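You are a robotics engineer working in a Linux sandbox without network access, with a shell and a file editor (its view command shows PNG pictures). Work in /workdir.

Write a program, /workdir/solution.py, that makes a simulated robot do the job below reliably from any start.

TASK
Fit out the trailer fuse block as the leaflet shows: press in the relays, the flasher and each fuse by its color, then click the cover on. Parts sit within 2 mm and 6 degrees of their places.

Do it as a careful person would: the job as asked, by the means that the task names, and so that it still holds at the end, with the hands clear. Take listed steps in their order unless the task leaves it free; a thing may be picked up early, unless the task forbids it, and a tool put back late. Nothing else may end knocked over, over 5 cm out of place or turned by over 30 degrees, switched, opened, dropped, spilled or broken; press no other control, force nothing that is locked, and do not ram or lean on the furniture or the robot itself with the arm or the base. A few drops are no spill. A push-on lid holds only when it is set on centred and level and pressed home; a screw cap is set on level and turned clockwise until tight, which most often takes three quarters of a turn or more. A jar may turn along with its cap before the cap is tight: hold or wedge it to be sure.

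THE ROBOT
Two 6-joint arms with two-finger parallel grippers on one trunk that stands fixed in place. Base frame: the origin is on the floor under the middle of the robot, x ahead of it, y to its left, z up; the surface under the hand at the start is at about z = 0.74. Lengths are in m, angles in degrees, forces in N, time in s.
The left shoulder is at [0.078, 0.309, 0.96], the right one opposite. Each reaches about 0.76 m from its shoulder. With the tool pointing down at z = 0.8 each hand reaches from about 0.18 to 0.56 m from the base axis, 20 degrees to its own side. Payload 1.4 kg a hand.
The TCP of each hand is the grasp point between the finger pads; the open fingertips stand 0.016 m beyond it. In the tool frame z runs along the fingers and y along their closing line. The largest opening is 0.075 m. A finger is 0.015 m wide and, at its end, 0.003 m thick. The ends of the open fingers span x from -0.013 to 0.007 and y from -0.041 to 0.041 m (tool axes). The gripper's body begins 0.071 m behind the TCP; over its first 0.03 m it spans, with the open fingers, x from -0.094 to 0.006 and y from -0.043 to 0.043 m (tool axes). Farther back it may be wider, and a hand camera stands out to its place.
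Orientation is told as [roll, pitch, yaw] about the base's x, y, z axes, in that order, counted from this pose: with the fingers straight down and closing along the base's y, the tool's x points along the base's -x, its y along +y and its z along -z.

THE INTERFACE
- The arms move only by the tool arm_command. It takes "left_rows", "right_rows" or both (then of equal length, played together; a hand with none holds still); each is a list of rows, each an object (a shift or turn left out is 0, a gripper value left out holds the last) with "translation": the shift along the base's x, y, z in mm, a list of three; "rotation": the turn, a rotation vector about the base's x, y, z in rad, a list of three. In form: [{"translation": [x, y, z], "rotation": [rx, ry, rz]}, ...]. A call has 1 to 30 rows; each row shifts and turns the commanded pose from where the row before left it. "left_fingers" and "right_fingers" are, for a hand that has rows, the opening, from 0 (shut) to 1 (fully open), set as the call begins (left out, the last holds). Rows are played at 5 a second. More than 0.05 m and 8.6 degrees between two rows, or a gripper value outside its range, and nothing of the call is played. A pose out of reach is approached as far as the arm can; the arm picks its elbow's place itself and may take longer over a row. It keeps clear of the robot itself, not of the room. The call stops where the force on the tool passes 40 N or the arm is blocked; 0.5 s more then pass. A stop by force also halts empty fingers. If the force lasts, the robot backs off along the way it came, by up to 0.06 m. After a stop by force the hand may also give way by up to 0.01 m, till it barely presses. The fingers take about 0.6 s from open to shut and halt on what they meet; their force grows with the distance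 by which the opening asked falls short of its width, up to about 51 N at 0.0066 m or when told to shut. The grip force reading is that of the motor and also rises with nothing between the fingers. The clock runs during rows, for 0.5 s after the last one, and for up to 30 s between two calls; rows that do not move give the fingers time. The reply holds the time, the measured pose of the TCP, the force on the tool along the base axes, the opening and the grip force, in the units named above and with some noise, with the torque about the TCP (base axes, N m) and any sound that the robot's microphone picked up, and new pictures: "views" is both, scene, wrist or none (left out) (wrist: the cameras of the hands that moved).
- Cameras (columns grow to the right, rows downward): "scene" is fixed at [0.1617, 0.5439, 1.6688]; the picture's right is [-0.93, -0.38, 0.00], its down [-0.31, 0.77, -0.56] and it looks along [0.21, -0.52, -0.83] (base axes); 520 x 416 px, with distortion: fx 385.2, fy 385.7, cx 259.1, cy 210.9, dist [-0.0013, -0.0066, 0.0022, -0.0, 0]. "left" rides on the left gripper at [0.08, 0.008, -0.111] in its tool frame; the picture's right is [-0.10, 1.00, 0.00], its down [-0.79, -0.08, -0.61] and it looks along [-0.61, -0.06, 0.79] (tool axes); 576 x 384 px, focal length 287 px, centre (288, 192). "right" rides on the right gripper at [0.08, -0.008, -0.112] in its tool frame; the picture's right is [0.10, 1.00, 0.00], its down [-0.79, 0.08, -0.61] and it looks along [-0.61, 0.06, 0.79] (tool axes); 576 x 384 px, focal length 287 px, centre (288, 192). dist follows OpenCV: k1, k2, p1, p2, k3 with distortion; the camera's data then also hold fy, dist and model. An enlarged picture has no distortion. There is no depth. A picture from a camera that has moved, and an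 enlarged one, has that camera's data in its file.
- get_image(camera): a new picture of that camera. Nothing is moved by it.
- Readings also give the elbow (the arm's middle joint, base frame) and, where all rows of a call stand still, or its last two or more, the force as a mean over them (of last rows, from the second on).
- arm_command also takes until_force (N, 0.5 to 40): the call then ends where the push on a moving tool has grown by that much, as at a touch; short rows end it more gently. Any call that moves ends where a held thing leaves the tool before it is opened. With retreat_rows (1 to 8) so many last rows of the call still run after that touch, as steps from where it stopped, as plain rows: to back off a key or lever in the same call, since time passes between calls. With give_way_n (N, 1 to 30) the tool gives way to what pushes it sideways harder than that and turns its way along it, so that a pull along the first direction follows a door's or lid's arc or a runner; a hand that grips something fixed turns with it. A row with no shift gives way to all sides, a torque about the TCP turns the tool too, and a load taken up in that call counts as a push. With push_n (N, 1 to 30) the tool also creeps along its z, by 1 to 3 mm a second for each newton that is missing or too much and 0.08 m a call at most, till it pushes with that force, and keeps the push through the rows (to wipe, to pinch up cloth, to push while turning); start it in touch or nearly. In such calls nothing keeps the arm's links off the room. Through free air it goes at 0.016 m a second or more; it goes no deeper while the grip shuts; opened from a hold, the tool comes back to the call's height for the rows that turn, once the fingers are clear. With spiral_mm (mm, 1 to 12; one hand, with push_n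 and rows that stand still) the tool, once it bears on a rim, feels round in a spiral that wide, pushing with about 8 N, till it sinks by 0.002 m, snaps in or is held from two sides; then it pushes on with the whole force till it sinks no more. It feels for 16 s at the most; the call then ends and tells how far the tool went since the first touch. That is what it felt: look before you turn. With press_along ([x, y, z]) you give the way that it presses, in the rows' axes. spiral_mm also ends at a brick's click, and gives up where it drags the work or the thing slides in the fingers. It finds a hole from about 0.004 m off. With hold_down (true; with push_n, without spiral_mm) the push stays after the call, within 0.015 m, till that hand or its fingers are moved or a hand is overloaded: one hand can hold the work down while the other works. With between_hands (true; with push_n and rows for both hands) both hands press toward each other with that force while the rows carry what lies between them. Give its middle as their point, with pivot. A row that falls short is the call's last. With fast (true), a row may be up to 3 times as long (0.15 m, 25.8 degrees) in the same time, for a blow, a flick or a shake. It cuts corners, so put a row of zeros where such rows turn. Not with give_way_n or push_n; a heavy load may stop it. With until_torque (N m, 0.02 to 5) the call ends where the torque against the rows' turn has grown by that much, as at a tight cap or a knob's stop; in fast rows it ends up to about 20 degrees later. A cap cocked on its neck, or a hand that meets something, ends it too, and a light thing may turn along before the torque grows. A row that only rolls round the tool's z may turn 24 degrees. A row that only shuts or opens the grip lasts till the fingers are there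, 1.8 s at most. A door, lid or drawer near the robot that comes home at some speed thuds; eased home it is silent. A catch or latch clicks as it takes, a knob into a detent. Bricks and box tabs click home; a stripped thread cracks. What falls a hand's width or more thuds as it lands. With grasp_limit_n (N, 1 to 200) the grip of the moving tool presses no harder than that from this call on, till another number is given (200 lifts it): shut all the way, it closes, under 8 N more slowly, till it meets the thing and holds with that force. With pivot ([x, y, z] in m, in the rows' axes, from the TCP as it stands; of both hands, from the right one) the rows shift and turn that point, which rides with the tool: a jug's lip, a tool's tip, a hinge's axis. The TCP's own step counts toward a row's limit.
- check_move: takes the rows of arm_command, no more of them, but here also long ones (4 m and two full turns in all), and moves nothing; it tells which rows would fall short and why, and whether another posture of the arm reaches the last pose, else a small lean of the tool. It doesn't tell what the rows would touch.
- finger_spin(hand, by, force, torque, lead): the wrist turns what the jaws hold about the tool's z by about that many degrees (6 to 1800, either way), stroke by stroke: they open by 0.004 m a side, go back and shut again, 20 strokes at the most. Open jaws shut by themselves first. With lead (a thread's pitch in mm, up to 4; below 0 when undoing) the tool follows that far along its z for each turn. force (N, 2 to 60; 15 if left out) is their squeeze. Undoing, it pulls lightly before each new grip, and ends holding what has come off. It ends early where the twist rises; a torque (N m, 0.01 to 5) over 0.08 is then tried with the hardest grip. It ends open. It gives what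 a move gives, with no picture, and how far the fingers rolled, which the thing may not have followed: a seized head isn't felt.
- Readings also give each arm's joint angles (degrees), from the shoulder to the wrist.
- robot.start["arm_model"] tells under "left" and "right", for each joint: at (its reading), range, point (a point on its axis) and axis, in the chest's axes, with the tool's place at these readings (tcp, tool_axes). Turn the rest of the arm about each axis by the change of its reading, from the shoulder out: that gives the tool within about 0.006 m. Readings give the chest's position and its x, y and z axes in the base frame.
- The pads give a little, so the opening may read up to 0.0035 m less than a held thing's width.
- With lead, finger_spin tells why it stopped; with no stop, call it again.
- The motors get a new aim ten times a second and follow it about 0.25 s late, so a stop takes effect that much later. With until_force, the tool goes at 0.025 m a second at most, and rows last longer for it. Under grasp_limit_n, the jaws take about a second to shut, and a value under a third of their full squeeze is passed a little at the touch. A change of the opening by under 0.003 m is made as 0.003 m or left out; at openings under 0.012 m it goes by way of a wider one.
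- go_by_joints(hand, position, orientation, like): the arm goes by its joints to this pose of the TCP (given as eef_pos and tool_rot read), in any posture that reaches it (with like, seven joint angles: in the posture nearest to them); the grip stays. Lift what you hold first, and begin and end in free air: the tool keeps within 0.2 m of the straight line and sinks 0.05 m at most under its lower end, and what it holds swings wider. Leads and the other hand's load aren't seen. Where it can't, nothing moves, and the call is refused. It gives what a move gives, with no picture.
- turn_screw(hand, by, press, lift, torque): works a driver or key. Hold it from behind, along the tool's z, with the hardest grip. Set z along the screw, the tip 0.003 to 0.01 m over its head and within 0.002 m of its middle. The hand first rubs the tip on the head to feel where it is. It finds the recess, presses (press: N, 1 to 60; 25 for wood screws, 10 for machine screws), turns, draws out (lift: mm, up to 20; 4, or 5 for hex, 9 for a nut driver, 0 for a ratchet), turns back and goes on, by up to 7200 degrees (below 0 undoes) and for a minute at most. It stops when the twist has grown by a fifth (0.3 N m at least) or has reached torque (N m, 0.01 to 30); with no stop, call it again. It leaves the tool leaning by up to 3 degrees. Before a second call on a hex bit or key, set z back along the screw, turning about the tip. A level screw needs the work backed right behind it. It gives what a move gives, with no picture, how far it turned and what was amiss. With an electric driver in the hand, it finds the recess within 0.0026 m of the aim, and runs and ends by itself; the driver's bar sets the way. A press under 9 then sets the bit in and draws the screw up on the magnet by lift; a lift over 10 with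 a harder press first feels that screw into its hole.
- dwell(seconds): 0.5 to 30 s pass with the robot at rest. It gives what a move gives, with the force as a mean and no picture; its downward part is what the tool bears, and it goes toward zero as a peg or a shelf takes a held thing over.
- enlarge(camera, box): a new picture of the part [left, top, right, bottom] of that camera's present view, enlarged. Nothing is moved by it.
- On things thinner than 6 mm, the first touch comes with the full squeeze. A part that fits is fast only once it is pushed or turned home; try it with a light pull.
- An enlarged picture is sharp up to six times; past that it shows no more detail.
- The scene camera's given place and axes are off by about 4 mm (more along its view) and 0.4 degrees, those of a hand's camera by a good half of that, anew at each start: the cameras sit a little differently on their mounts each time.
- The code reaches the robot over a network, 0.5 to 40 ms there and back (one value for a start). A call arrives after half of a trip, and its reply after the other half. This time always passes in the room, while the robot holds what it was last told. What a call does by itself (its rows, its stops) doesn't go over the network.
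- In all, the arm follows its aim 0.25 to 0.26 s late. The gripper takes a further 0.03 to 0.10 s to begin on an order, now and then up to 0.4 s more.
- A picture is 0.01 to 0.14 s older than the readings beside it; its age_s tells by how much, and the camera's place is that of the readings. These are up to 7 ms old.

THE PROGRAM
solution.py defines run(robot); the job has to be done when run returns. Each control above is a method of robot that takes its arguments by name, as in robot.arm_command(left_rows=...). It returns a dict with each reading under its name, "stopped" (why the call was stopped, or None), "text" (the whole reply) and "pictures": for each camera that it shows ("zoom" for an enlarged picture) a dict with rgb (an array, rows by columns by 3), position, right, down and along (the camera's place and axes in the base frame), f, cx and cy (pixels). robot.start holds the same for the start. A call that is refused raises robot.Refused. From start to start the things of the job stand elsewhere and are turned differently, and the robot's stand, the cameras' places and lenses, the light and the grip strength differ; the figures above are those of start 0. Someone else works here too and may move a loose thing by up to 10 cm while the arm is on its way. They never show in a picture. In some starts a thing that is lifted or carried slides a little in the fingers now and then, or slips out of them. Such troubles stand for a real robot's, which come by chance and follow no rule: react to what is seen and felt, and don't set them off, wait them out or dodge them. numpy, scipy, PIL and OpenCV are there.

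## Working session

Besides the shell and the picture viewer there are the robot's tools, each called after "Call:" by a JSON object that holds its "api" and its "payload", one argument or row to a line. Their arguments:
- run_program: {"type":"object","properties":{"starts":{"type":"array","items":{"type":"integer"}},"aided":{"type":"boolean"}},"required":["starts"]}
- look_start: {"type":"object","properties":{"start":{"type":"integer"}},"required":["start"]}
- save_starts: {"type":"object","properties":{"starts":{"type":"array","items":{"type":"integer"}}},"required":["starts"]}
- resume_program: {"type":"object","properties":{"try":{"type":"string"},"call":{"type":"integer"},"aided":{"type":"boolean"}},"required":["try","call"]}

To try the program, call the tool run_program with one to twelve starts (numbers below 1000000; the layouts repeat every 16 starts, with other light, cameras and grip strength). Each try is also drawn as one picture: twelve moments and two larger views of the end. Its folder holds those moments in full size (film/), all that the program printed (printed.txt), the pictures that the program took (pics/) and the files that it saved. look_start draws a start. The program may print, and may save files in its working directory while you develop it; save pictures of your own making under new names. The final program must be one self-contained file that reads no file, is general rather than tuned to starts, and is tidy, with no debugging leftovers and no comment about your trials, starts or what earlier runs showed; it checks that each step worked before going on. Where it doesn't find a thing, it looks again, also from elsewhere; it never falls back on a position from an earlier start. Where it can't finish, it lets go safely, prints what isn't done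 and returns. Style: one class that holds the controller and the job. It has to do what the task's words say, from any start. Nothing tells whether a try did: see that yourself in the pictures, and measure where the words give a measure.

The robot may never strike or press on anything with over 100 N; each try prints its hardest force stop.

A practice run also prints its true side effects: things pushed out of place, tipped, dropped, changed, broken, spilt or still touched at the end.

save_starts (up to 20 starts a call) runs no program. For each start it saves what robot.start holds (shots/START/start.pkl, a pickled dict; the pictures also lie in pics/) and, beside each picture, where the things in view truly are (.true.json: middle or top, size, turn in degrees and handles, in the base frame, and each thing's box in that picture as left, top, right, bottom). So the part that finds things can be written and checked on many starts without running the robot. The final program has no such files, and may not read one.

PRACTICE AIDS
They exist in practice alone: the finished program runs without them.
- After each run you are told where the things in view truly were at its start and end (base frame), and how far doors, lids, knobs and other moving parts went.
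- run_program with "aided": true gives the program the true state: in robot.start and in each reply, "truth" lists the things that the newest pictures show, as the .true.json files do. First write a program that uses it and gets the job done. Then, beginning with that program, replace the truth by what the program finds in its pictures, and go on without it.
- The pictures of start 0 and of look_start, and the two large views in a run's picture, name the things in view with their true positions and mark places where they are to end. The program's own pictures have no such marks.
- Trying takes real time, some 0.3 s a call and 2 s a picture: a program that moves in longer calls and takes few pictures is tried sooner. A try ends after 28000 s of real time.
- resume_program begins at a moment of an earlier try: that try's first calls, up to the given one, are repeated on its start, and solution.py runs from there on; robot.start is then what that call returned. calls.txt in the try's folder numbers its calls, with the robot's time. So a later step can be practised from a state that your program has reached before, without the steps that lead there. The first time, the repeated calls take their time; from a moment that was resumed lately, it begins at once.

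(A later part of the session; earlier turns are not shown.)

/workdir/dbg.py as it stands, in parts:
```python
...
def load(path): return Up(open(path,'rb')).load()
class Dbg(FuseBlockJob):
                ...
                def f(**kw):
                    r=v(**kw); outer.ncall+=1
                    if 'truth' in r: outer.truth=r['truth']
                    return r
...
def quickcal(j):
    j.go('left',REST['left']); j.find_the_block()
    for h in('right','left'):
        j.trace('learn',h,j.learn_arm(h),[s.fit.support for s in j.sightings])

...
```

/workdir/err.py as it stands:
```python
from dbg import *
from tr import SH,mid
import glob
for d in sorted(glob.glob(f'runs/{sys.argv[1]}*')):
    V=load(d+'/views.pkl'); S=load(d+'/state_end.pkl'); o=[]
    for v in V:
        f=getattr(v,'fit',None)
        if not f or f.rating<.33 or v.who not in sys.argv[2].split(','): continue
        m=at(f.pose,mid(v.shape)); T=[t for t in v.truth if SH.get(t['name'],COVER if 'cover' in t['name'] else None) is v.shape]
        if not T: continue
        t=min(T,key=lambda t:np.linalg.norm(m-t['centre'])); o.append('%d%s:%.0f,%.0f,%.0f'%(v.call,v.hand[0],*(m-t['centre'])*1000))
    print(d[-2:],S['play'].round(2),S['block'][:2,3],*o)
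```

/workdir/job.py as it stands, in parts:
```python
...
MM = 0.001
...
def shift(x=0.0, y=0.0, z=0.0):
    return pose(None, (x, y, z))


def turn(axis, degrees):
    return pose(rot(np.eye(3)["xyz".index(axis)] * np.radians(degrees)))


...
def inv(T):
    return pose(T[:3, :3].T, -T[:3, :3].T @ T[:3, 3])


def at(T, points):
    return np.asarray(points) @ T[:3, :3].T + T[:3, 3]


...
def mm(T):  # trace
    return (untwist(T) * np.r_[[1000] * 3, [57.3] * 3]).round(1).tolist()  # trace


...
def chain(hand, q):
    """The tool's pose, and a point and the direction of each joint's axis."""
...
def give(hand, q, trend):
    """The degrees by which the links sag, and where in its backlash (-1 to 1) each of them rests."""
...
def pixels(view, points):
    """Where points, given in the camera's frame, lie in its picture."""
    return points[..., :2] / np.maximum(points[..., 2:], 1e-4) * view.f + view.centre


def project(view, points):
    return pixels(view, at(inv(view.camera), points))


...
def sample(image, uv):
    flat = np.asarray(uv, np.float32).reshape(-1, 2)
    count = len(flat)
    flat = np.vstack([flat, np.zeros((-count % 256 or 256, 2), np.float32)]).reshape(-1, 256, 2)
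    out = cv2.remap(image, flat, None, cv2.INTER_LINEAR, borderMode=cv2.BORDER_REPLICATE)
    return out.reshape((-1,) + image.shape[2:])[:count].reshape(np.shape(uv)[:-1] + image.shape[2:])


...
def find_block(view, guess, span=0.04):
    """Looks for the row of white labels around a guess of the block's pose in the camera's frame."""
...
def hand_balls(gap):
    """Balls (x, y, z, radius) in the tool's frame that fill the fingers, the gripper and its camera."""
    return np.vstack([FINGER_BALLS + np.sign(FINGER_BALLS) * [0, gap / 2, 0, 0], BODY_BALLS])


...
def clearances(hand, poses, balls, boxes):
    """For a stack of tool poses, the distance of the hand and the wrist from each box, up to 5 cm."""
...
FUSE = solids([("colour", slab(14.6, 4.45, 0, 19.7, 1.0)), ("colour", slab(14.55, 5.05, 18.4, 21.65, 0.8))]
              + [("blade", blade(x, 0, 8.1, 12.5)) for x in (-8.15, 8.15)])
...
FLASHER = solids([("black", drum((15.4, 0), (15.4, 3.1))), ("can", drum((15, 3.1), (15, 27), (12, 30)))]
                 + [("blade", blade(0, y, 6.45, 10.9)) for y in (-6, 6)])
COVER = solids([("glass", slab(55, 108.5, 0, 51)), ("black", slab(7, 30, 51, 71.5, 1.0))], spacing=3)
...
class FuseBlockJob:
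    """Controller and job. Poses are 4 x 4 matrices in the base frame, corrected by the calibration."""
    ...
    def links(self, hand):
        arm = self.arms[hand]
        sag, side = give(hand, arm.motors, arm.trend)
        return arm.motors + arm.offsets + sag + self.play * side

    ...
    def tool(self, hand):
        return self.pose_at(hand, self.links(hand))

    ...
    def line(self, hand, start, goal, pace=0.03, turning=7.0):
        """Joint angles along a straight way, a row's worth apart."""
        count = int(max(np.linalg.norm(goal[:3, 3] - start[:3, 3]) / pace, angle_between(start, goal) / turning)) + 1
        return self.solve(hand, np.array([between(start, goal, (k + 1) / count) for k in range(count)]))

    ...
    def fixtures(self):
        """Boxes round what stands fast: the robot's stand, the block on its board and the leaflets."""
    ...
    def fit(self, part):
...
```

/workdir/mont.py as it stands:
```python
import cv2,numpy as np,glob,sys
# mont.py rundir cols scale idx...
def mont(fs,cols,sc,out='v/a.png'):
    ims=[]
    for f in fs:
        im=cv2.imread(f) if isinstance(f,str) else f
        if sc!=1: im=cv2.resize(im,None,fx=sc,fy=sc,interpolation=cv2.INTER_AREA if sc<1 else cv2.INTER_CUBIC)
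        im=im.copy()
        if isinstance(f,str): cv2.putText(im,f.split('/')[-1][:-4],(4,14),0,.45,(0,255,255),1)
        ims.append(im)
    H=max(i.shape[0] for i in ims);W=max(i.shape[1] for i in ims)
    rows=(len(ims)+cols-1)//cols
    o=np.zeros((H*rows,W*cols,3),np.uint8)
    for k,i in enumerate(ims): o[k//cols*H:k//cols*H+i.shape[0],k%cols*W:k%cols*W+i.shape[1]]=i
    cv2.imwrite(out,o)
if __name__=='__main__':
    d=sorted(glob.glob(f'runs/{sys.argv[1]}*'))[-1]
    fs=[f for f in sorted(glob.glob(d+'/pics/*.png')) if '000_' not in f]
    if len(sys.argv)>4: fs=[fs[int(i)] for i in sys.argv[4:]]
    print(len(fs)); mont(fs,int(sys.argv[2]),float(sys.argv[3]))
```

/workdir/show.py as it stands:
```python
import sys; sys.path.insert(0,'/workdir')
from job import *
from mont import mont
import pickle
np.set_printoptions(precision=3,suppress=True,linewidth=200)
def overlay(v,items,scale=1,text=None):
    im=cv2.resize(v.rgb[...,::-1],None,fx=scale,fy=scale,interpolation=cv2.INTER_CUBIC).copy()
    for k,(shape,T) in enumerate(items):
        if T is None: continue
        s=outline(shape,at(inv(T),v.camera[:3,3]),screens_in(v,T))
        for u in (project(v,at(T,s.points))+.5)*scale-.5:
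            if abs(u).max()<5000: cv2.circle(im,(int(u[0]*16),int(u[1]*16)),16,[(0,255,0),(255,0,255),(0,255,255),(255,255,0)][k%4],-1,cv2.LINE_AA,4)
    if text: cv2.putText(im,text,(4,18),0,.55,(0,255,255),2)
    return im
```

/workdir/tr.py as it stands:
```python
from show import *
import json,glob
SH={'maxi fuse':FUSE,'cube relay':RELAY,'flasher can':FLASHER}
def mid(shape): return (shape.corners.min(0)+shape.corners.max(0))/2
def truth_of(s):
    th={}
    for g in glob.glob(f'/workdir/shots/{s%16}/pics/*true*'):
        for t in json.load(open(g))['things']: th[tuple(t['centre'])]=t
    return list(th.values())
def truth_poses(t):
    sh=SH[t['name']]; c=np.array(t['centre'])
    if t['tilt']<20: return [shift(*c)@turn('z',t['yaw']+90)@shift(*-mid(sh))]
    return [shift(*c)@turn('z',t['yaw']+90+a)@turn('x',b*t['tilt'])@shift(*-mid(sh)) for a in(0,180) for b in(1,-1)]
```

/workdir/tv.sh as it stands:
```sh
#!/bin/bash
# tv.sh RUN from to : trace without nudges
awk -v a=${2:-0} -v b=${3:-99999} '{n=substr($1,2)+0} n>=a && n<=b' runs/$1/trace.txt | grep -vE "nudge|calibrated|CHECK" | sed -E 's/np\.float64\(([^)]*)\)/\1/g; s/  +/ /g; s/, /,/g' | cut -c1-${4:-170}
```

Call:
{"api": "resume_program", "payload": {
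  "try": "019_start52",
  "call": 106,
  "aided": true
}}

```text
start 52: the program ran to its end; ended at 147 s after 50 calls; force stops 0; side effects: none; picture: runs/020_start52/film.png
truly, at the start (base frame, m): maxi fuse middle [0.373, 0.107, 0.744], turned -95.0 degrees; maxi fuse middle [0.238, 0.266, 0.744], turned -180.0 degrees; maxi fuse middle [0.255, 0.054, 0.744], turned -159.0 degrees; maxi fuse middle [0.26, 0.118, 0.744], turned -106.0 degrees; maxi fuse middle [0.373, 0.22, 0.744], turned 110.0 degrees; maxi fuse middle [0.314, -0.063, 0.744], turned -28.0 degrees; cube relay middle [0.547, 0.243, 0.754], turned 91.0 degrees; cube relay middle [0.513, 0.177, 0.754], turned -100.0 degrees; flasher can middle [0.507, 0.09, 0.755], turned 75.0 degrees; fuse cover middle [0.392, -0.409, 0.776], turned -113.0 degrees; fuse leaflet middle [0.681, 0.178, 0.873], turned -89.0 degrees
truly, at the end (base frame, m): maxi fuse middle [0.373, 0.107, 0.744], turned -95.0 degrees; maxi fuse middle [0.238, 0.266, 0.744], turned -180.0 degrees; maxi fuse middle [0.255, 0.054, 0.744], turned -159.0 degrees; maxi fuse middle [0.26, 0.118, 0.744], turned -106.0 degrees; maxi fuse middle [0.373, 0.22, 0.744], turned 110.0 degrees; maxi fuse middle [0.314, -0.063, 0.744], turned -28.0 degrees; cube relay middle [0.547, 0.243, 0.754], turned 91.0 degrees; cube relay middle [0.513, 0.177, 0.754], turned -100.0 degrees; flasher can middle [0.507, 0.09, 0.755], turned 75.0 degrees; fuse cover middle [0.45, -0.08, 0.8], turned -90.0 degrees; motor leaflet middle [0.666, -0.3, 0.873], turned 90.0 degrees; fuse leaflet middle [0.681, 0.178, 0.873], turned -89.0 degrees
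real 56 s
```

```bash
cd /workdir; ./tv.sh 020_start52 0 200 150 | grep -v " hold "; grep -i -E "heard" runs/020_start52/calls.txt | head; python3 - <<'E'
from dbg import *
print(load('runs/020_start52/state_end.pkl')['block'][:3,3])
E
```

```text
#2 t125.8 seat 1 257 137 306 [0.5,-1.5,0.9,-0.0,0.1,0.0]
#3 t125.8 H 0.035 [ 4.2 -0.4 29.2] [0.7,-0.2,0.0] ([0.444,-0.08,0.843],-90.0,1) [-1.2 -0.8 -2.9]
#5 t127.0 seat 1 259 137 308 [-0.6,1.0,-1.8,0.1,-0.0,0.1]
#6 t127.0 H 0.02 [ 2.8 2.9 19.2] [0.7,-0.7,-0.4] ([0.446,-0.083,0.828],-90.0,1) [ 0.2 0. -0.6]
#8 t128.1 seat 1 272 144 308 [1.2,0.2,2.0,0.1,-0.2,-0.0]
#9 t128.1 H 0.014 [2.8 2.1 7.4] [0.2,-1.1,0.4] ([0.447,-0.081,0.821],-90.0,1) [ 2.6 2.1 -2. ]
#11 t129.2 seat 1 266 137 308 [-0.3,1.0,0.5,-0.1,-0.1,0.1]
#12 t129.2 H 0.009 [1.9 2. 1.5] [0.5,-0.6,0.1] ([0.447,-0.081,0.815],-90.0,0) [ 3.2 2.2 -2.2]
#14 t130.4 seat 1 270 140 308 [-0.2,-0.5,-0.1,-0.1,0.1,-0.0]
#15 t130.4 H 0.005 [-0.3 0.9 1.3] [0.2,-0.4,-0.2] ([0.448,-0.081,0.815],-90.0,0) [ 2.2 1.7 -1.5]
#17 t131.5 seat 1 266 139 308 [0.1,0.5,0.2,-0.0,-0.1,0.1]
#18 t131.5 H 0.002 [-0.7 1.3 -1.8] [-0.3,-0.5,-0.2] ([0.447,-0.08,0.812],-90.0,0) [ 4. 2.3 -2.2]
#20 t132.6 seat 1 259 139 308 [-0.2,-0.3,-0.3,0.0,0.1,-0.1]
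#21 t132.6 H -0.001 [-1.6 -0.2 -2.8] [0.2,0.3,-0.1] ([0.448,-0.079,0.811],-90.0,1) [ 3.8 1.7 -1.2]
#23 t133.7 seat 1 272 145 308 [-0.2,0.4,-0.0,0.1,0.1,-0.0]
#24 t133.7 H -0.004 [-1.7 -0.2 -5.2] [0.8,0.7,-0.7] ([0.448,-0.079,0.809],-90.0,1) [ 5.4 2.5 -1.6]
#26 t134.9 seat 1 274 143 308 [0.4,-0.7,-0.1,0.1,0.0,-0.0]
#27 t134.9 H -0.007 [-2.6 -0.3 -6.4] [0.4,0.5,-0.2] ([0.449,-0.079,0.808],-90.0,1) [ 3.3 2. -2.6]
#29 t135.9 seat 1 276 146 308 [0.2,-0.1,0.2,-0.1,0.0,-0.0]
#30 t135.9 H -0.01 [-1.5 -0.5 -9.4] [0.0,0.9,0.2] ([0.449,-0.08,0.804],-90.0,1) [ 3.1 1.9 -2. ]
#31 t137.3 push 4 [2.8 0.1 3.6] 0.0595 False
#32 t137.3 seat 1 279 147 308 [-1.1,-0.7,-2.7,-0.2,0.2,-0.0]
#33 t137.3 F 4 [ -1.7 -0.6 -11.3] ([0.449,-0.08,0.802],-90.0,1)
#34 t138.6 push 8 [ 3.4 0.7 10.6] 0.0595 False
#35 t138.6 seat 1 272 141 308 [-0.5,0.7,-1.0,-0.0,0.1,0.1]
#36 t138.6 F 8 [ -1.3 -0.2 -12.6] ([0.449,-0.08,0.801],-90.0,1)
#37 t140.0 push 12 [ 2.3 2.6 16.6] 0.0595 False
#38 t140.0 seat 1 273 141 308 [-0.3,-0.2,-1.2,-0.0,0.2,-0.0]
#39 t140.0 F 12 [ 0.7 -0.5 -12.7] ([0.449,-0.08,0.801],-90.0,1)
#40 t141.4 push 16 [ 2.6 0.5 18. ] 0.0595 False
#41 t141.4 seat 1 274 143 308 [-0.8,0.5,-0.6,-0.1,0.1,0.0]
#42 t141.4 F 16 [ 0.7 -0.4 -12.8] ([0.449,-0.08,0.801],-90.0,1)
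#43 t142.8 ['heard: snap']
#43 t142.8 push 20 [ 3.7 0.3 22. ] 0.0595 True
#44 t142.8 seat 1 275 144 308 [-2.7,-0.4,-2.5,-0.1,0.5,0.1]
#45 t142.8 F 20 [ 0.1 -0.8 -12.5] ([0.45,-0.08,0.8],-90.0,0)
#50 t147.1 ([0.45,-0.08,0.8],-90.0,0)
[ 0.4462 -0.0779  0.7768]
```

View /workdir/runs/020_start52/film.png

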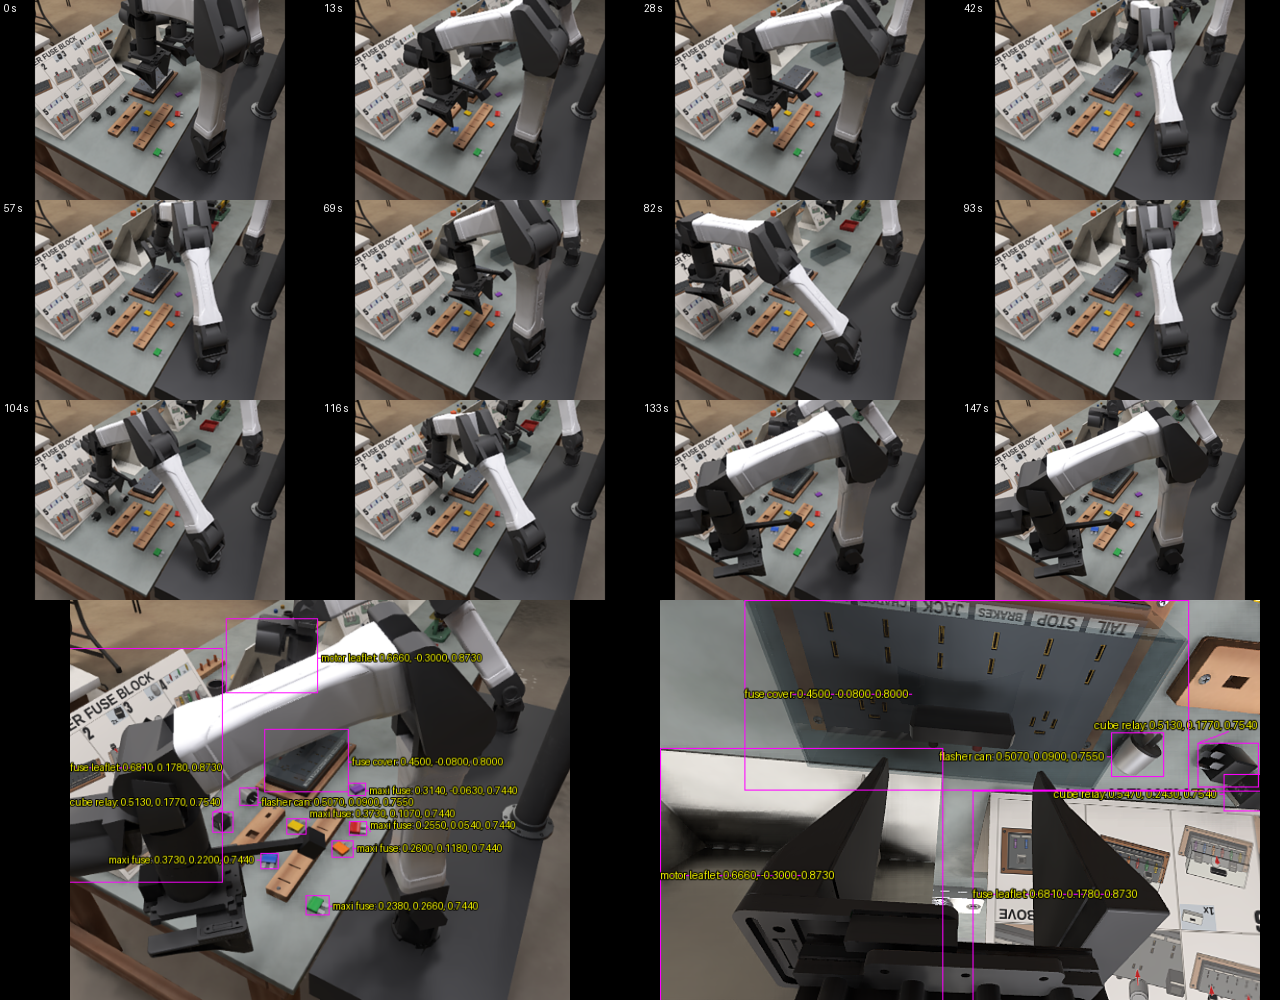

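```bash
cd /workdir; python3 - <<'E'
from dbg import *
ims=[]
for d,idx in (('019_start52',(0,1)),('019_start63',(1,4))):
    V=[v for v in load(f'runs/{d}/views.pkl') if v.who=='learn_arm' and v.f>300]; S=load(f'runs/{d}/state_end.pkl')['sightings']
    for i in idx:
        v=V[i]; f=find_block(v,inv(v.camera)@load(f'runs/{d}/state_end.pkl')['block'],.05)
        x,y=np.meshgrid(np.arange(80,-80,-.4),np.arange(135,-135,-.4),indexing='ij')
        im=sample(v.rgb,pixels(v,at(f.pose,np.dstack([x,y,0*x])*MM)))
        im=(255*(im/255.)**.6).astype(np.uint8)[...,::-1].copy()
        for X in range(-60,61,10): cv2.line(im,(330,int((80-X)/.4)),(345,int((80-X)/.4)),(0,255,0) if X else (0,0,255),1)
        for Y in (-110,-100,100,110): cv2.line(im,(int((135-Y)/.4),190),(int((135-Y)/.4),210),(0,255,0),1)
        cv2.putText(im,str((inv(f.pose)[:3,3]/MM).round()),(4,14),0,.5,(0,255,255)); ims.append(im)
cv2.imwrite('v/a.png',np.vstack([np.hstack(ims[:2]),np.hstack(ims[2:])]))
E
```

```text
(no output)
```

View /workdir/v/a.png

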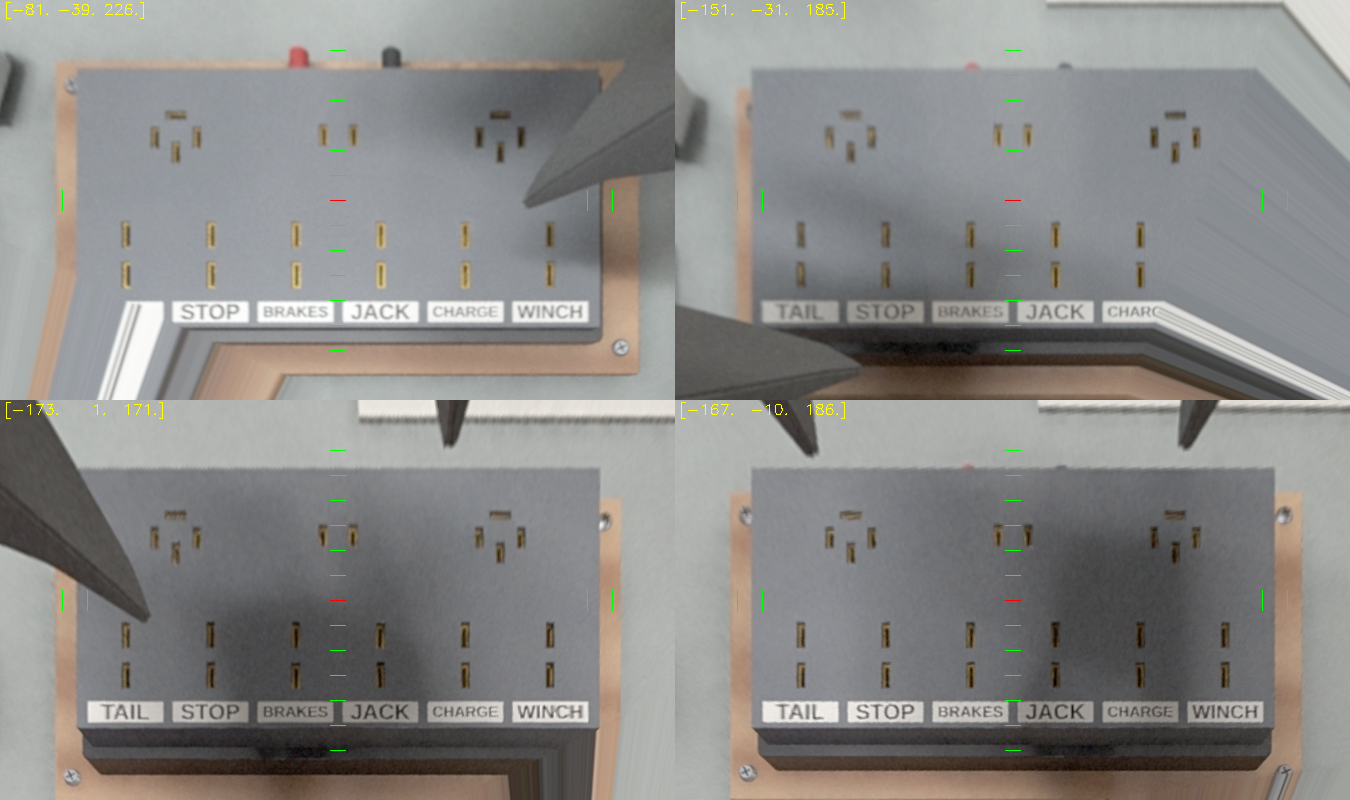

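```bash
cd /workdir; for s in 53 57; do echo == $s; ./tv.sh 019_start$s 50 120 130 | grep -E "identify|bench"; done;  python3 - <<'E'
from dbg import *
from show import overlay,mont
ims=[]
for s,sh in((53,FLASHER),(57,FUSE)):
    V=[v for v in load(f'runs/019_start{s}/views.pkl') if v.who=='identify' and v.shape is sh]
    for v in V[:4]:
        f=v.fit; ims.append(overlay(v,[(v.shape,f.pose)] if f else [],1,'%d %s'%(v.call,f and round(f.rating,2))))
mont(ims,4,.55)
E
```

```text
== 53
#65 t86.7 bench [[-136.0,240.0,-28.0,0.0,0.0,0.0],[-18.0,266.0,-28.0,0.0,0.0,0.0]] 122.60786 [168.0,240.0,-37.0,0.0,0.0,0.0]
#67 t93.8 identify cover right [ 0.454 -0.456 0.758] (0.75,[426.5,-446.4,735.9,0.0,0.0,72.0])
#70 t96.9 identify red fuse right [ 0.377 -0.116 0.758] (0.62,[382.6,-105.0,743.2,92.7,-10.9,-13.2])
#73 t99.3 identify green fuse left [0.365 0.236 0.758] (0.7,[354.3,228.5,742.1,48.2,95.8,99.1])
#76 t101.5 identify yellow fuse left [0.277 0.11 0.758] (0.79,[291.3,110.0,741.6,68.0,-69.1,-71.1])
#80 t106.6 identify purple fuse right [0.379 0.008 0.758] (0.38,[399.9,12.0,753.6,5.2,-89.8,4.8])
#83 t110.1 identify blue fuse left [0.299 0.214 0.758] (0.82,[298.2,206.1,742.2,17.2,121.4,122.6])
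#87 t116.7 identify orange fuse left [0.417 0.13 0.758] (0.75,[435.1,124.9,741.3,61.3,-78.9,-79.8])
#90 t118.7 identify left relay left [0.479 0.234 0.758] (0.71,[458.9,228.7,751.2,-76.2,57.6,-57.3])
#93 t123.5 identify right relay left [0.597 0.121 0.758] (0.81,[572.9,113.2,750.5,-79.4,51.6,-50.8])
#96 t126.9 identify flasher right [ 0.25 -0.382 0.758] (-0.06,[257.5,-392.9,755.4,-52.5,-90.7,-90.8])
#99 t129.9 identify flasher right [ 0.25 -0.348 0.758] (-0.06,[243.6,-346.8,756.0,-49.3,-83.7,45.1])
#102 t133.7 identify flasher right [ 0.25 -0.588 0.758] (-0.08,[248.8,-579.8,755.5,73.8,-74.4,-65.6])
#105 t136.2 identify flasher left [0.563 0.021 0.758] (0.3,[561.0,24.3,754.9,26.9,-90.5,-36.7])
#108 t139.6 identify flasher right [ 0.612 -0.525 0.758] (0.01,[635.1,-537.1,754.3,-51.8,-89.8,-91.2])
#111 t145.1 identify flasher right [ 0.608 -0.271 0.758] (0.05,[626.3,-266.1,754.3,79.4,-27.1,18.2])
#114 t147.7 identify flasher right [ 0.61 -0.463 0.758] (0.06,[629.9,-511.0,754.7,-50.6,-89.4,-90.1])
#117 t150.5 identify flasher right [ 0.606 -0.271 0.758] (0.16,[629.9,-272.8,754.7,-79.8,-47.0,-46.8])
== 57
#75 t92.2 bench [[-134.0,238.0,-28.0,0.0,0.0,0.0],[-14.0,264.0,-28.0,0.0,0.0,0.0]] 73.54978 [168.0,240.0,-37.0,0.0,0.0,-4.0]
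#77 t99.0 identify cover right [ 0.551 -0.542 0.758] (0.59,[537.6,-546.9,741.4,1.9,0.9,132.1])
#80 t102.5 identify red fuse right [ 0.466 -0.134 0.758] (0.3,[471.0,-145.4,761.1,-5.0,7.9,84.0])
#83 t105.4 identify green fuse left [0.529 0.11 0.758] (0.71,[531.1,115.5,742.9,80.3,46.2,45.8])
#86 t107.2 identify yellow fuse right [ 0.524 -0.128 0.758] (0.73,[520.0,-125.3,745.6,70.3,65.0,64.8])
#89 t109.3 identify purple fuse right [ 0.398 -0.204 0.758] (0.58,[401.0,-213.5,744.5,25.7,-113.4,-110.5])
#92 t113.7 identify blue fuse left [0.519 0.042 0.758] (0.77,[519.4,54.0,739.2,88.7,-9.5,-9.9])
#96 t119.4 identify orange fuse right [ 0.387 -0.006 0.758] (0.71,[383.1,0.4,744.6,76.9,52.1,54.7])
#99 t121.9 identify left relay right [ 0.613 -0.012 0.758] (0.62,[581.8,-8.0,758.5,1.1,-1.1,0.2])
#101 t121.9 identify right relay right [0.581 0.058 0.758] (0.6,[582.4,54.5,758.8,1.1,-0.2,-0.2])
#104 t128.2 identify flasher right [ 0.416 -0.308 0.758] (0.57,[413.2,-302.9,756.3,94.4,18.8,57.8])
```

View /workdir/v/a.png

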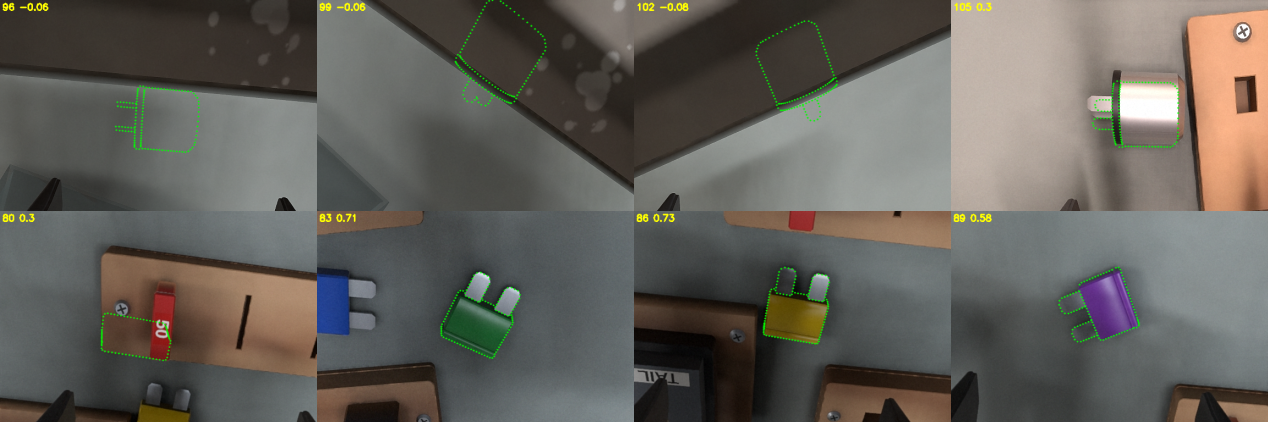

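```bash
cd /workdir; for s in 52 53 57 63; do grep calibrated runs/019_start$s/trace.txt | tail -1 | sed -E 's/array//g; s/  +/ /g' | cut -c1-330; done; python3 err.py 019 identify; awk '{n=substr($1,2)+0} n>=102 && n<=105' runs/019_start53/trace.txt | cut -c1-200; python3 - <<'E'
from dbg import *
V=load('runs/019_start53/views.pkl'); S=load('runs/019_start53/state_end.pkl')
for v in V:
    if v.who=='identify' and v.hand=='left': print(v.call,v.motors.round(0),v.trend.round(1),give('left',v.motors,v.trend)[1].round(1),v.camera[:3,3].round(3))
for s in S['sightings']: print(s.hand,s.links.round(0),s.side.round(1),s.fit.support)
print([t for t in V[-1].truth if 'can' in t['name']],[[t['centre'] for t in v.truth if 'can' in t['name']] for v in V if v.call in(104,105)])
E
```

```text
#42 t50.1 calibrated [ 0.4462 -0.0779 0.7768 -0.0176] rms 1.13 [0.13 0. 0. 0.08 0.06 0.06] (([-0.5, -0.6, -0.4, -0.3, -0.9, 0.4]), ([-1. , 2.9, 1.8, -0.9, -0. , 3.8])) (([-0.6, -0.5, -0. , 2.7, -1.3, 1.2]), ([ 1. , -2.9, 4.1, -1.2, -1.8, -1.7]))
#42 t53.3 calibrated [ 0.4974 -0.1755 0.7768 0.1057] rms 1.33 [0.08 0. 0. 0.06 0.05 0.05] (([-0.2, -1.5, 0.3, -2. , 0.5, -0.3]), ([-1.5, -0.4, 2.2, 0.5, 1.7, 1.6])) (([-0.4, -0.9, -0.2, 2.4, -2.2, 2.6]), ([ 1.5, 0.4, 5.9, -0.3, -3.3, -1.4]))
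#54 t63.2 calibrated [ 0.596 -0.2763 0.7768 -0.1456] rms 1.33 [0.13 0. 0. 0.09 0.06 0.05] (([-0.1, -0. , -0. , -6.2, 3.4, 4.8]), ([-1.1, -3.6, 3.2, 0.6, 1.5, -0.5])) (([-0.2, -0.9, -0.3, 1. , -0.4, -0.2]), ([1.1, 3.6, 4.8, 1.9, 2.7, 1.4]))
#42 t49.3 calibrated [ 0.5987 -0.231 0.7768 0.3121] rms 1.13 [0.13 0. 0. 0.12 0.1 0.07] (([ 0. , 0.5, 0. , -2.6, 1.2, 2.1]), ([-1. , -2.2, 2.1, 1. , -1.1, -0.1])) (([-0.1, -0.9, 0. , -2.3, -1.7, 0.9]), ([ 1. , 2.2, 5.2, 2.2, 0.6, -6.5]))
52 [0.13 0.   0.   0.08 0.06 0.06] [ 0.446 -0.078] 64r:-4,-2,-4 67l:-6,4,-2 70l:-5,3,-3 73l:2,1,-4 76l:-1,1,-2 79l:-5,4,-2 82l:-4,3,-0 85l:-2,3,-5 88l:-5,9,-4 91l:-1,3,-3
53 [0.08 0.   0.   0.06 0.05 0.05] [ 0.497 -0.176] 67r:5,4,-4 70r:-3,3,-1 73l:-7,4,-2 76l:-2,4,-2 80r:12,6,-9 83l:-6,6,-2 87l:3,1,-3 90l:-3,3,-3 93l:-4,6,-4
57 [0.13 0.   0.   0.09 0.06 0.05] [ 0.596 -0.276] 77r:-2,1,1 83l:-1,6,-1 86r:-2,4,2 89r:-4,4,0 92l:-7,11,-5 96r:3,7,1 99r:-3,7,1 101r:-3,7,2 104r:-2,5,1
63 [0.13 0.   0.   0.12 0.1  0.07] [ 0.599 -0.231] 66r:3,-1,0 69r:-1,-4,-1 72l:-2,1,-2 76r:4,-2,-6 79r:-1,2,-0 82l:-5,4,-4 86r:-15,-10,-3 89l:-4,4,-6 93l:-7,4,-4 96r:1,-5,-1
#102 t133.7 identify flasher right [ 0.25  -0.588  0.758] (np.float64(-0.08), [248.8, -579.8, 755.5, 73.8, -74.4, -65.6])
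#102 t133.7 travel left [0.539 0.073 0.843] ways 1 rows 3 spare 0.023 0.022 True
#105 t136.2 identify flasher left [0.563 0.021 0.758] (np.float64(0.3), [561.0, 24.3, 754.9, 26.9, -90.5, -36.7])
#105 t136.2 travel right [ 0.553 -0.541  0.888] ways 1 rows 8 spare 0.004 0.022 True
73 [10. 29. 97. 59. 89. 12.] [-1.  1.  1. -1.  1. -1.] [ 1.   1.   1.  -0.3 -0.9  1. ] [0.293 0.239 0.97 ]
76 [ 34.  23. 107.  54.  89.  33.] [ 1. -1.  1. -1. -1.  1.] [-1.   1.   1.  -0.1  1.  -1. ] [0.211 0.12  0.965]
83 [ 17.  19. 113.  53.  89.  16.] [ 1.  1.  1. -1. -1.  1.] [-1.   1.   1.  -0.2  1.  -1. ] [0.233 0.218 0.968]
87 [22. 46. 68. 68. 89. 22.] [ 1.  1. -1.  1.  1.  1.] [-1.   1.   1.  -1.  -0.9 -1. ] [0.35  0.14  0.967]
90 [ 8. 56. 50. 77. 90.  9.] [-1.  1. -1.  1.  1. -1.] [ 1.  1.  1. -1. -1.  1.] [0.409 0.244 0.97 ]
93 [ 2. 73. 26. 82. 65. 92.] [-1.  1. -1.  1. -1.  1.] [ 1.  1.  1. -1.  1. -1.] [0.562 0.151 0.981]
105 [ 14.  62.  51.  65.  65. 104.] [ 1. -1.  1. -1.  1.  1.] [-1.  1.  1.  1.  1. -1.] [0.527 0.047 0.97 ]
right [11. 23. 99. 42. 90. 71.] [ 1.  1.  1.  1.  1. -1.] 231
right [ 2. 47. 64. 67. 75. 31.] [ 1.   1.   1.  -0.4  1.   1. ] 276
right [ 36.  34.  92.  44. 120. -14.] [-1.  1.  1.  1. -1.  1.] 248
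right [ 33.  41.  75.  60. 110. -42.] [ 1.   1.   1.   0.4 -1.   1. ] 223
right [ 12.  17. 110.  34.  77. -78.] [1. 1. 1. 1. 1. 1.] 270
right [20. 23. 99. 38. 99. 15.] [-1.  1.  1.  1. -1. -1.] 300
left [43. 49. 65. 36. 86. 74.] [-1.  1.  1.  1.  1. -1.] 270
left [35. 68. 31. 59. 69. 67.] [1. 1. 1. 1. 1. 1.] 256
left [ 58.  45.  69.  37. 109.   4.] [-1.  1.  1.  1. -1.  1.] 306
left [ 58.  67.  32.  57. 106. -50.] [-0.3  1.   1.   1.  -0.5  1. ] 236
left [ 50.  52.  63.  40.  88. -83.] [1. 1. 1. 1. 1. 1.] 257
left [45. 61. 30. 67. 87. 32.] [ 1.  1.  1.  1.  1. -1.] 308
[{'name': 'flasher can', 'centre': [0.533, 0.024, 0.755], 'size': [0.031, 0.031, 0.041], 'yaw': -105.0, 'tilt': 91, 'foot_top_z': [0.737, 0.773]}] [[[0.533, 0.024, 0.755]], [[0.533, 0.024, 0.755]]]
```

```bash
cd /workdir; grep -E "^ *(9[0-9]|10[2-6]) " runs/019_start53/calls.txt | cut -c1-250 | tail -8; python3 - <<'E'
from dbg import *
from show import overlay,mont
from tr import truth_poses
V=load('runs/019_start53/views.pkl'); S=load('runs/019_start53/state_end.pkl')
ims=[]
for v in V:
    if v.call in(92,104,105):
        items=[(FLASHER,shift(.533,.024,.755)@turn('z',-105)@turn('x',90)@shift(z=-.0095))]+[(p.shape,p.pose) for p in S['parts'] if p.pose is not None and p.shape is not COVER]
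        ims.append(overlay(v,items,1,str(v.call))); print(v.f,v.centre,v.camera[:3,3])
mont(ims,3,.8)
E
```

```text
97 129.9 s arm_command
98 129.9 s get_image
99 130.3 s enlarge
102 134.1 s enlarge
103 136.2 s arm_command
104 136.2 s get_image
105 136.5 s enlarge
106 139.6 s arm_command
286.6 [287.5 191.5] [0.562 0.151 0.981]
286.6 [287.5 191.5] [0.527 0.047 0.97 ]
764.4 [423.5 452.8] [0.527 0.047 0.97 ]
```

View /workdir/v/a.png

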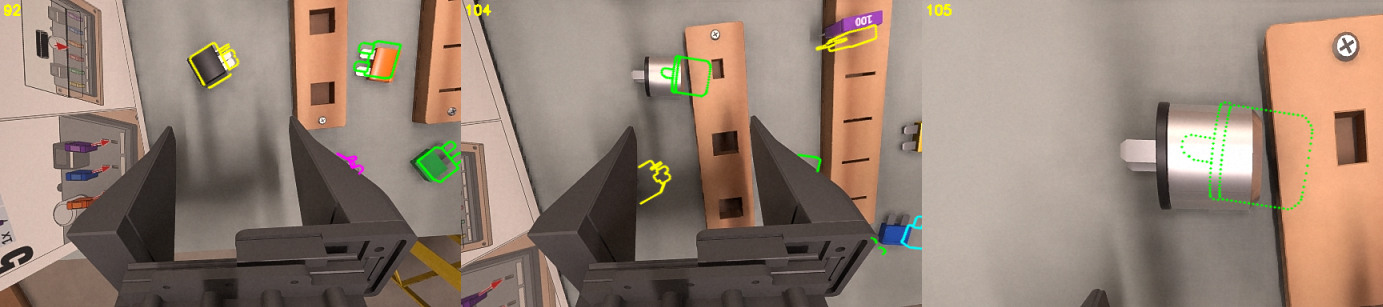

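```bash
cd /workdir; ls runs/019_start53/pics | tail -62 | head -24 | tr '\n' ' '; python3 - <<'E'
from dbg import *
import json,glob
V=load('runs/019_start53/views.pkl'); S=load('runs/019_start53/state_end.pkl')
F=sorted(glob.glob('runs/019_start53/pics/*left.json'))
for f in F[-3:]:
    d=json.load(open(f)); print(f,d)
for v in V:
    if v.call in(92,104): print(v.camera[:3].T, v.tool[:3,3])
E
```

```text
099_zoom.json 099_zoom.png 103_left.json 103_left.png 104_zoom.json 104_zoom.png 106_left.json 106_left.png 107_zoom.json 107_zoom.png 110_left.json 110_left.png 111_zoom.json 111_zoom.png 113_right.json 113_right.png 114_zoom.json 114_zoom.png 116_right.json 116_right.png 117_zoom.json 117_zoom.png 120_right.json 120_right.png runs/019_start53/pics/106_left.json {'position': [0.4165, 0.2428, 0.9734], 'right': [0.0754, 0.9971, -0.0027], 'down': [0.82, -0.0604, 0.5692], 'along': [0.5673, -0.045, -0.8223], 'f': 286.6, 'cx': 288.0, 'cy': 192.0, 'age_s': 0.046}
runs/019_start53/pics/110_left.json {'position': [0.5735, 0.1479, 0.9806], 'right': [-0.9957, 0.0915, 0.0141], 'down': [0.0925, 0.9727, 0.2129], 'along': [0.0058, 0.2133, -0.977], 'f': 286.6, 'cx': 288.0, 'cy': 192.0, 'age_s': 0.041}
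runs/019_start53/pics/123_left.json {'position': [0.538, 0.0421, 0.9683], 'right': [-0.9931, 0.1129, 0.032], 'down': [0.1172, 0.9687, 0.2189], 'along': [-0.0063, 0.2211, -0.9752], 'f': 286.6, 'cx': 288.0, 'cy': 192.0, 'age_s': 0.032}
[[-0.9948  0.0951 -0.0365]
 [ 0.0845  0.9705  0.2257]
 [ 0.0568  0.2215 -0.9735]
 [ 0.5619  0.1515  0.9811]] [0.569  0.1748 0.8474]
[[-0.9933  0.1142 -0.017 ]
 [ 0.1075  0.9688  0.2235]
 [ 0.042   0.2202 -0.9746]
 [ 0.5266  0.0465  0.9697]] [0.5315 0.0697 0.8358]
```

```bash
cd /workdir; cat runs/019_start53/pics/124_zoom.json; echo; cat runs/019_start53/pics/111_zoom.json; echo; awk '{n=substr($1,2)+0} n>=86 && n<=103' runs/019_start53/trace.txt | grep travel | cut -c1-200;  python3 - <<'E'
from dbg import *
V=load('runs/019_start53/views.pkl'); S=load('runs/019_start53/state_end.pkl')
j=FuseBlockJob.__new__(FuseBlockJob); j.__dict__.update(S)
for v in V:
    if v.call in(92,104):
        print(v.motors, clearances('left',v.tool[None],hand_balls(.075),j.fixtures()).round(3)); print(chain('left',v.motors)[1])
print(mm(j.leaflet))
E
```

```text
{"position": [0.537, 0.0423, 0.9595], "right": [-0.9934, 0.1015, 0.0533], "down": [0.1109, 0.9682, 0.2243], "along": [-0.0289, 0.2288, -0.973], "f": 764.4, "cx": 424.0, "cy": 453.3, "age_s": 0.052}
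{"position": [0.5754, 0.1477, 0.9831], "right": [-0.9961, 0.0877, 0.0006], "down": [0.0858, 0.9733, 0.2132], "along": [0.0181, 0.2124, -0.977], "f": 821.4, "cx": 404.1, "cy": 492.9, "age_s": 0.045}
#87 t116.7 travel left [0.484 0.234 0.854] ways 1 rows 3 spare 0.028 0.022 True
#90 t118.7 travel left [0.573 0.173 0.843] ways 1 rows 13 spare 0.020 0.022 True
#93 t123.5 travel right [ 0.262 -0.381  0.854] ways 1 rows 6 spare 0.010 0.022 True
#96 t126.9 travel right [ 0.26  -0.298  0.854] ways 1 rows 5 spare 0.006 0.022 True
#99 t129.9 travel right [ 0.262 -0.593  0.854] ways 1 rows 10 spare 0.013 0.022 True
#102 t133.7 travel left [0.539 0.073 0.843] ways 1 rows 3 spare 0.023 0.022 True
[ 2.0119 73.2841 26.4667 82.4686 64.6894 91.9303] [[0.05 0.05 0.05 0.05 0.05 0.05 0.05]]
[[0.06   0.3    0.96  ]
 [0.08   0.2993 0.96  ]
 [0.3327 0.2904 1.0359]
 [0.5841 0.2816 1.0536]
 [0.5813 0.2817 0.9796]
 [0.5813 0.2817 0.9796]]
[ 14.3032  62.009   51.3473  64.8029  64.9305 104.0471] [[0.05 0.05 0.05 0.05 0.05 0.05 0.05]]
[[0.06   0.3    0.96  ]
 [0.0794 0.2951 0.96  ]
 [0.3053 0.2375 1.0839]
 [0.5463 0.176  1.0419]
 [0.5486 0.1754 0.9679]
 [0.5486 0.1754 0.9679]]
[664.9, 64.8, 739.8, 0.0, 0.0, 0.1]
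```

View /workdir/runs/019_start53/film.png

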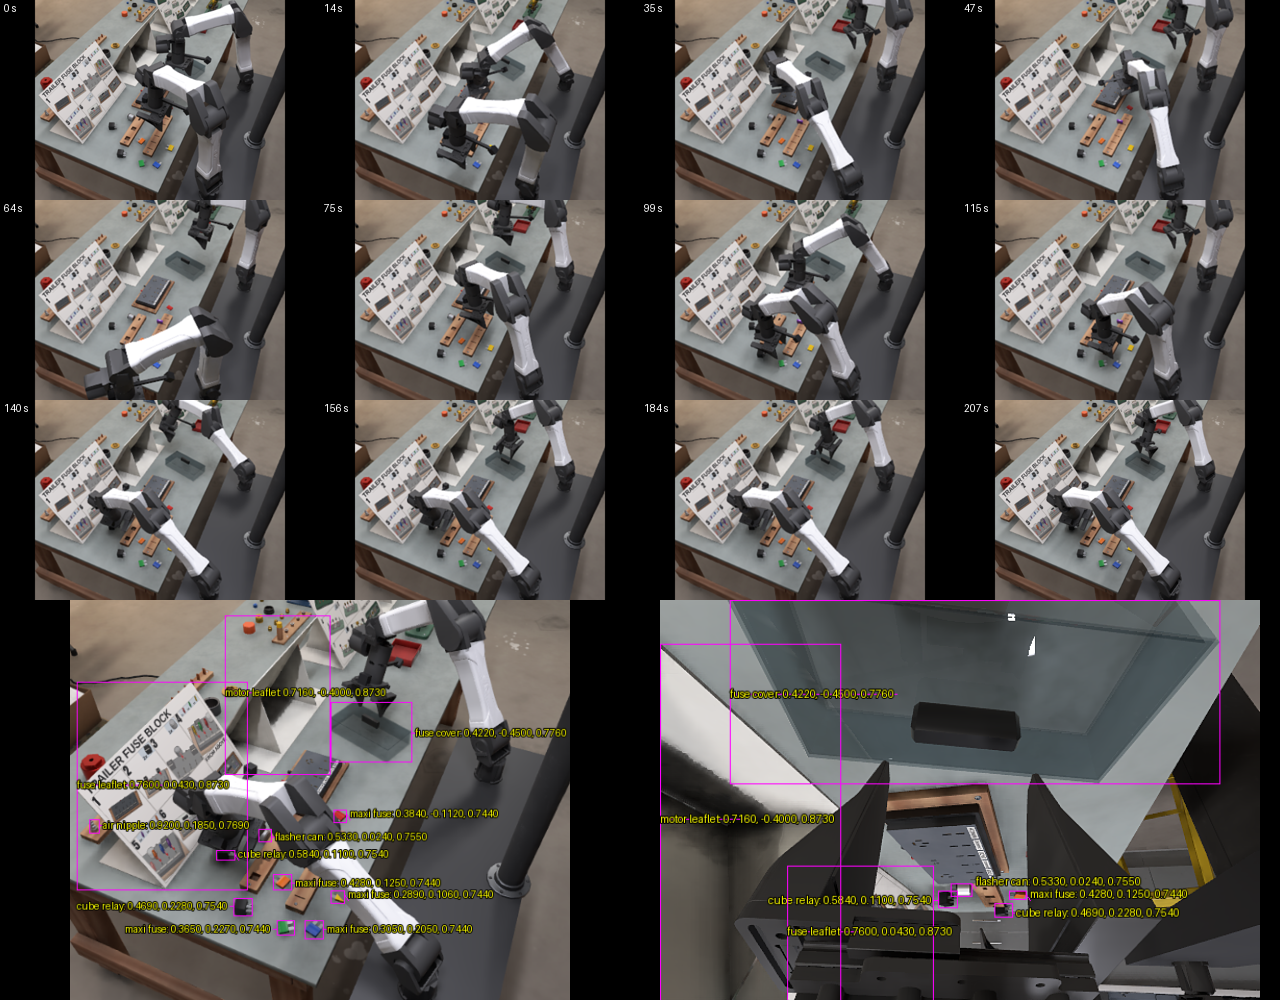

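```bash
cd /workdir; python3 - <<'E'
from dbg import *
from show import overlay,mont
V=load('runs/019_start53/views.pkl'); S=load('runs/019_start53/state_end.pkl')
ims=[]
for v in V:
    if v.call in(79,80,75):
        im=overlay(v,[(v.shape,v.fit.pose)] if hasattr(v,'fit') else [],1,str(v.call))
        for r in S['racks']:
            c=project(v,at(r.pose,np.array([[1,1,1],[1,-1,1],[-1,-1,1],[-1,1,1]])*r.half)); cv2.polylines(im,[c.astype(np.int32)],True,(255,0,0),1)
        ims.append(im)
mont(ims,3,.8)
E
```

```text
(no output)
```

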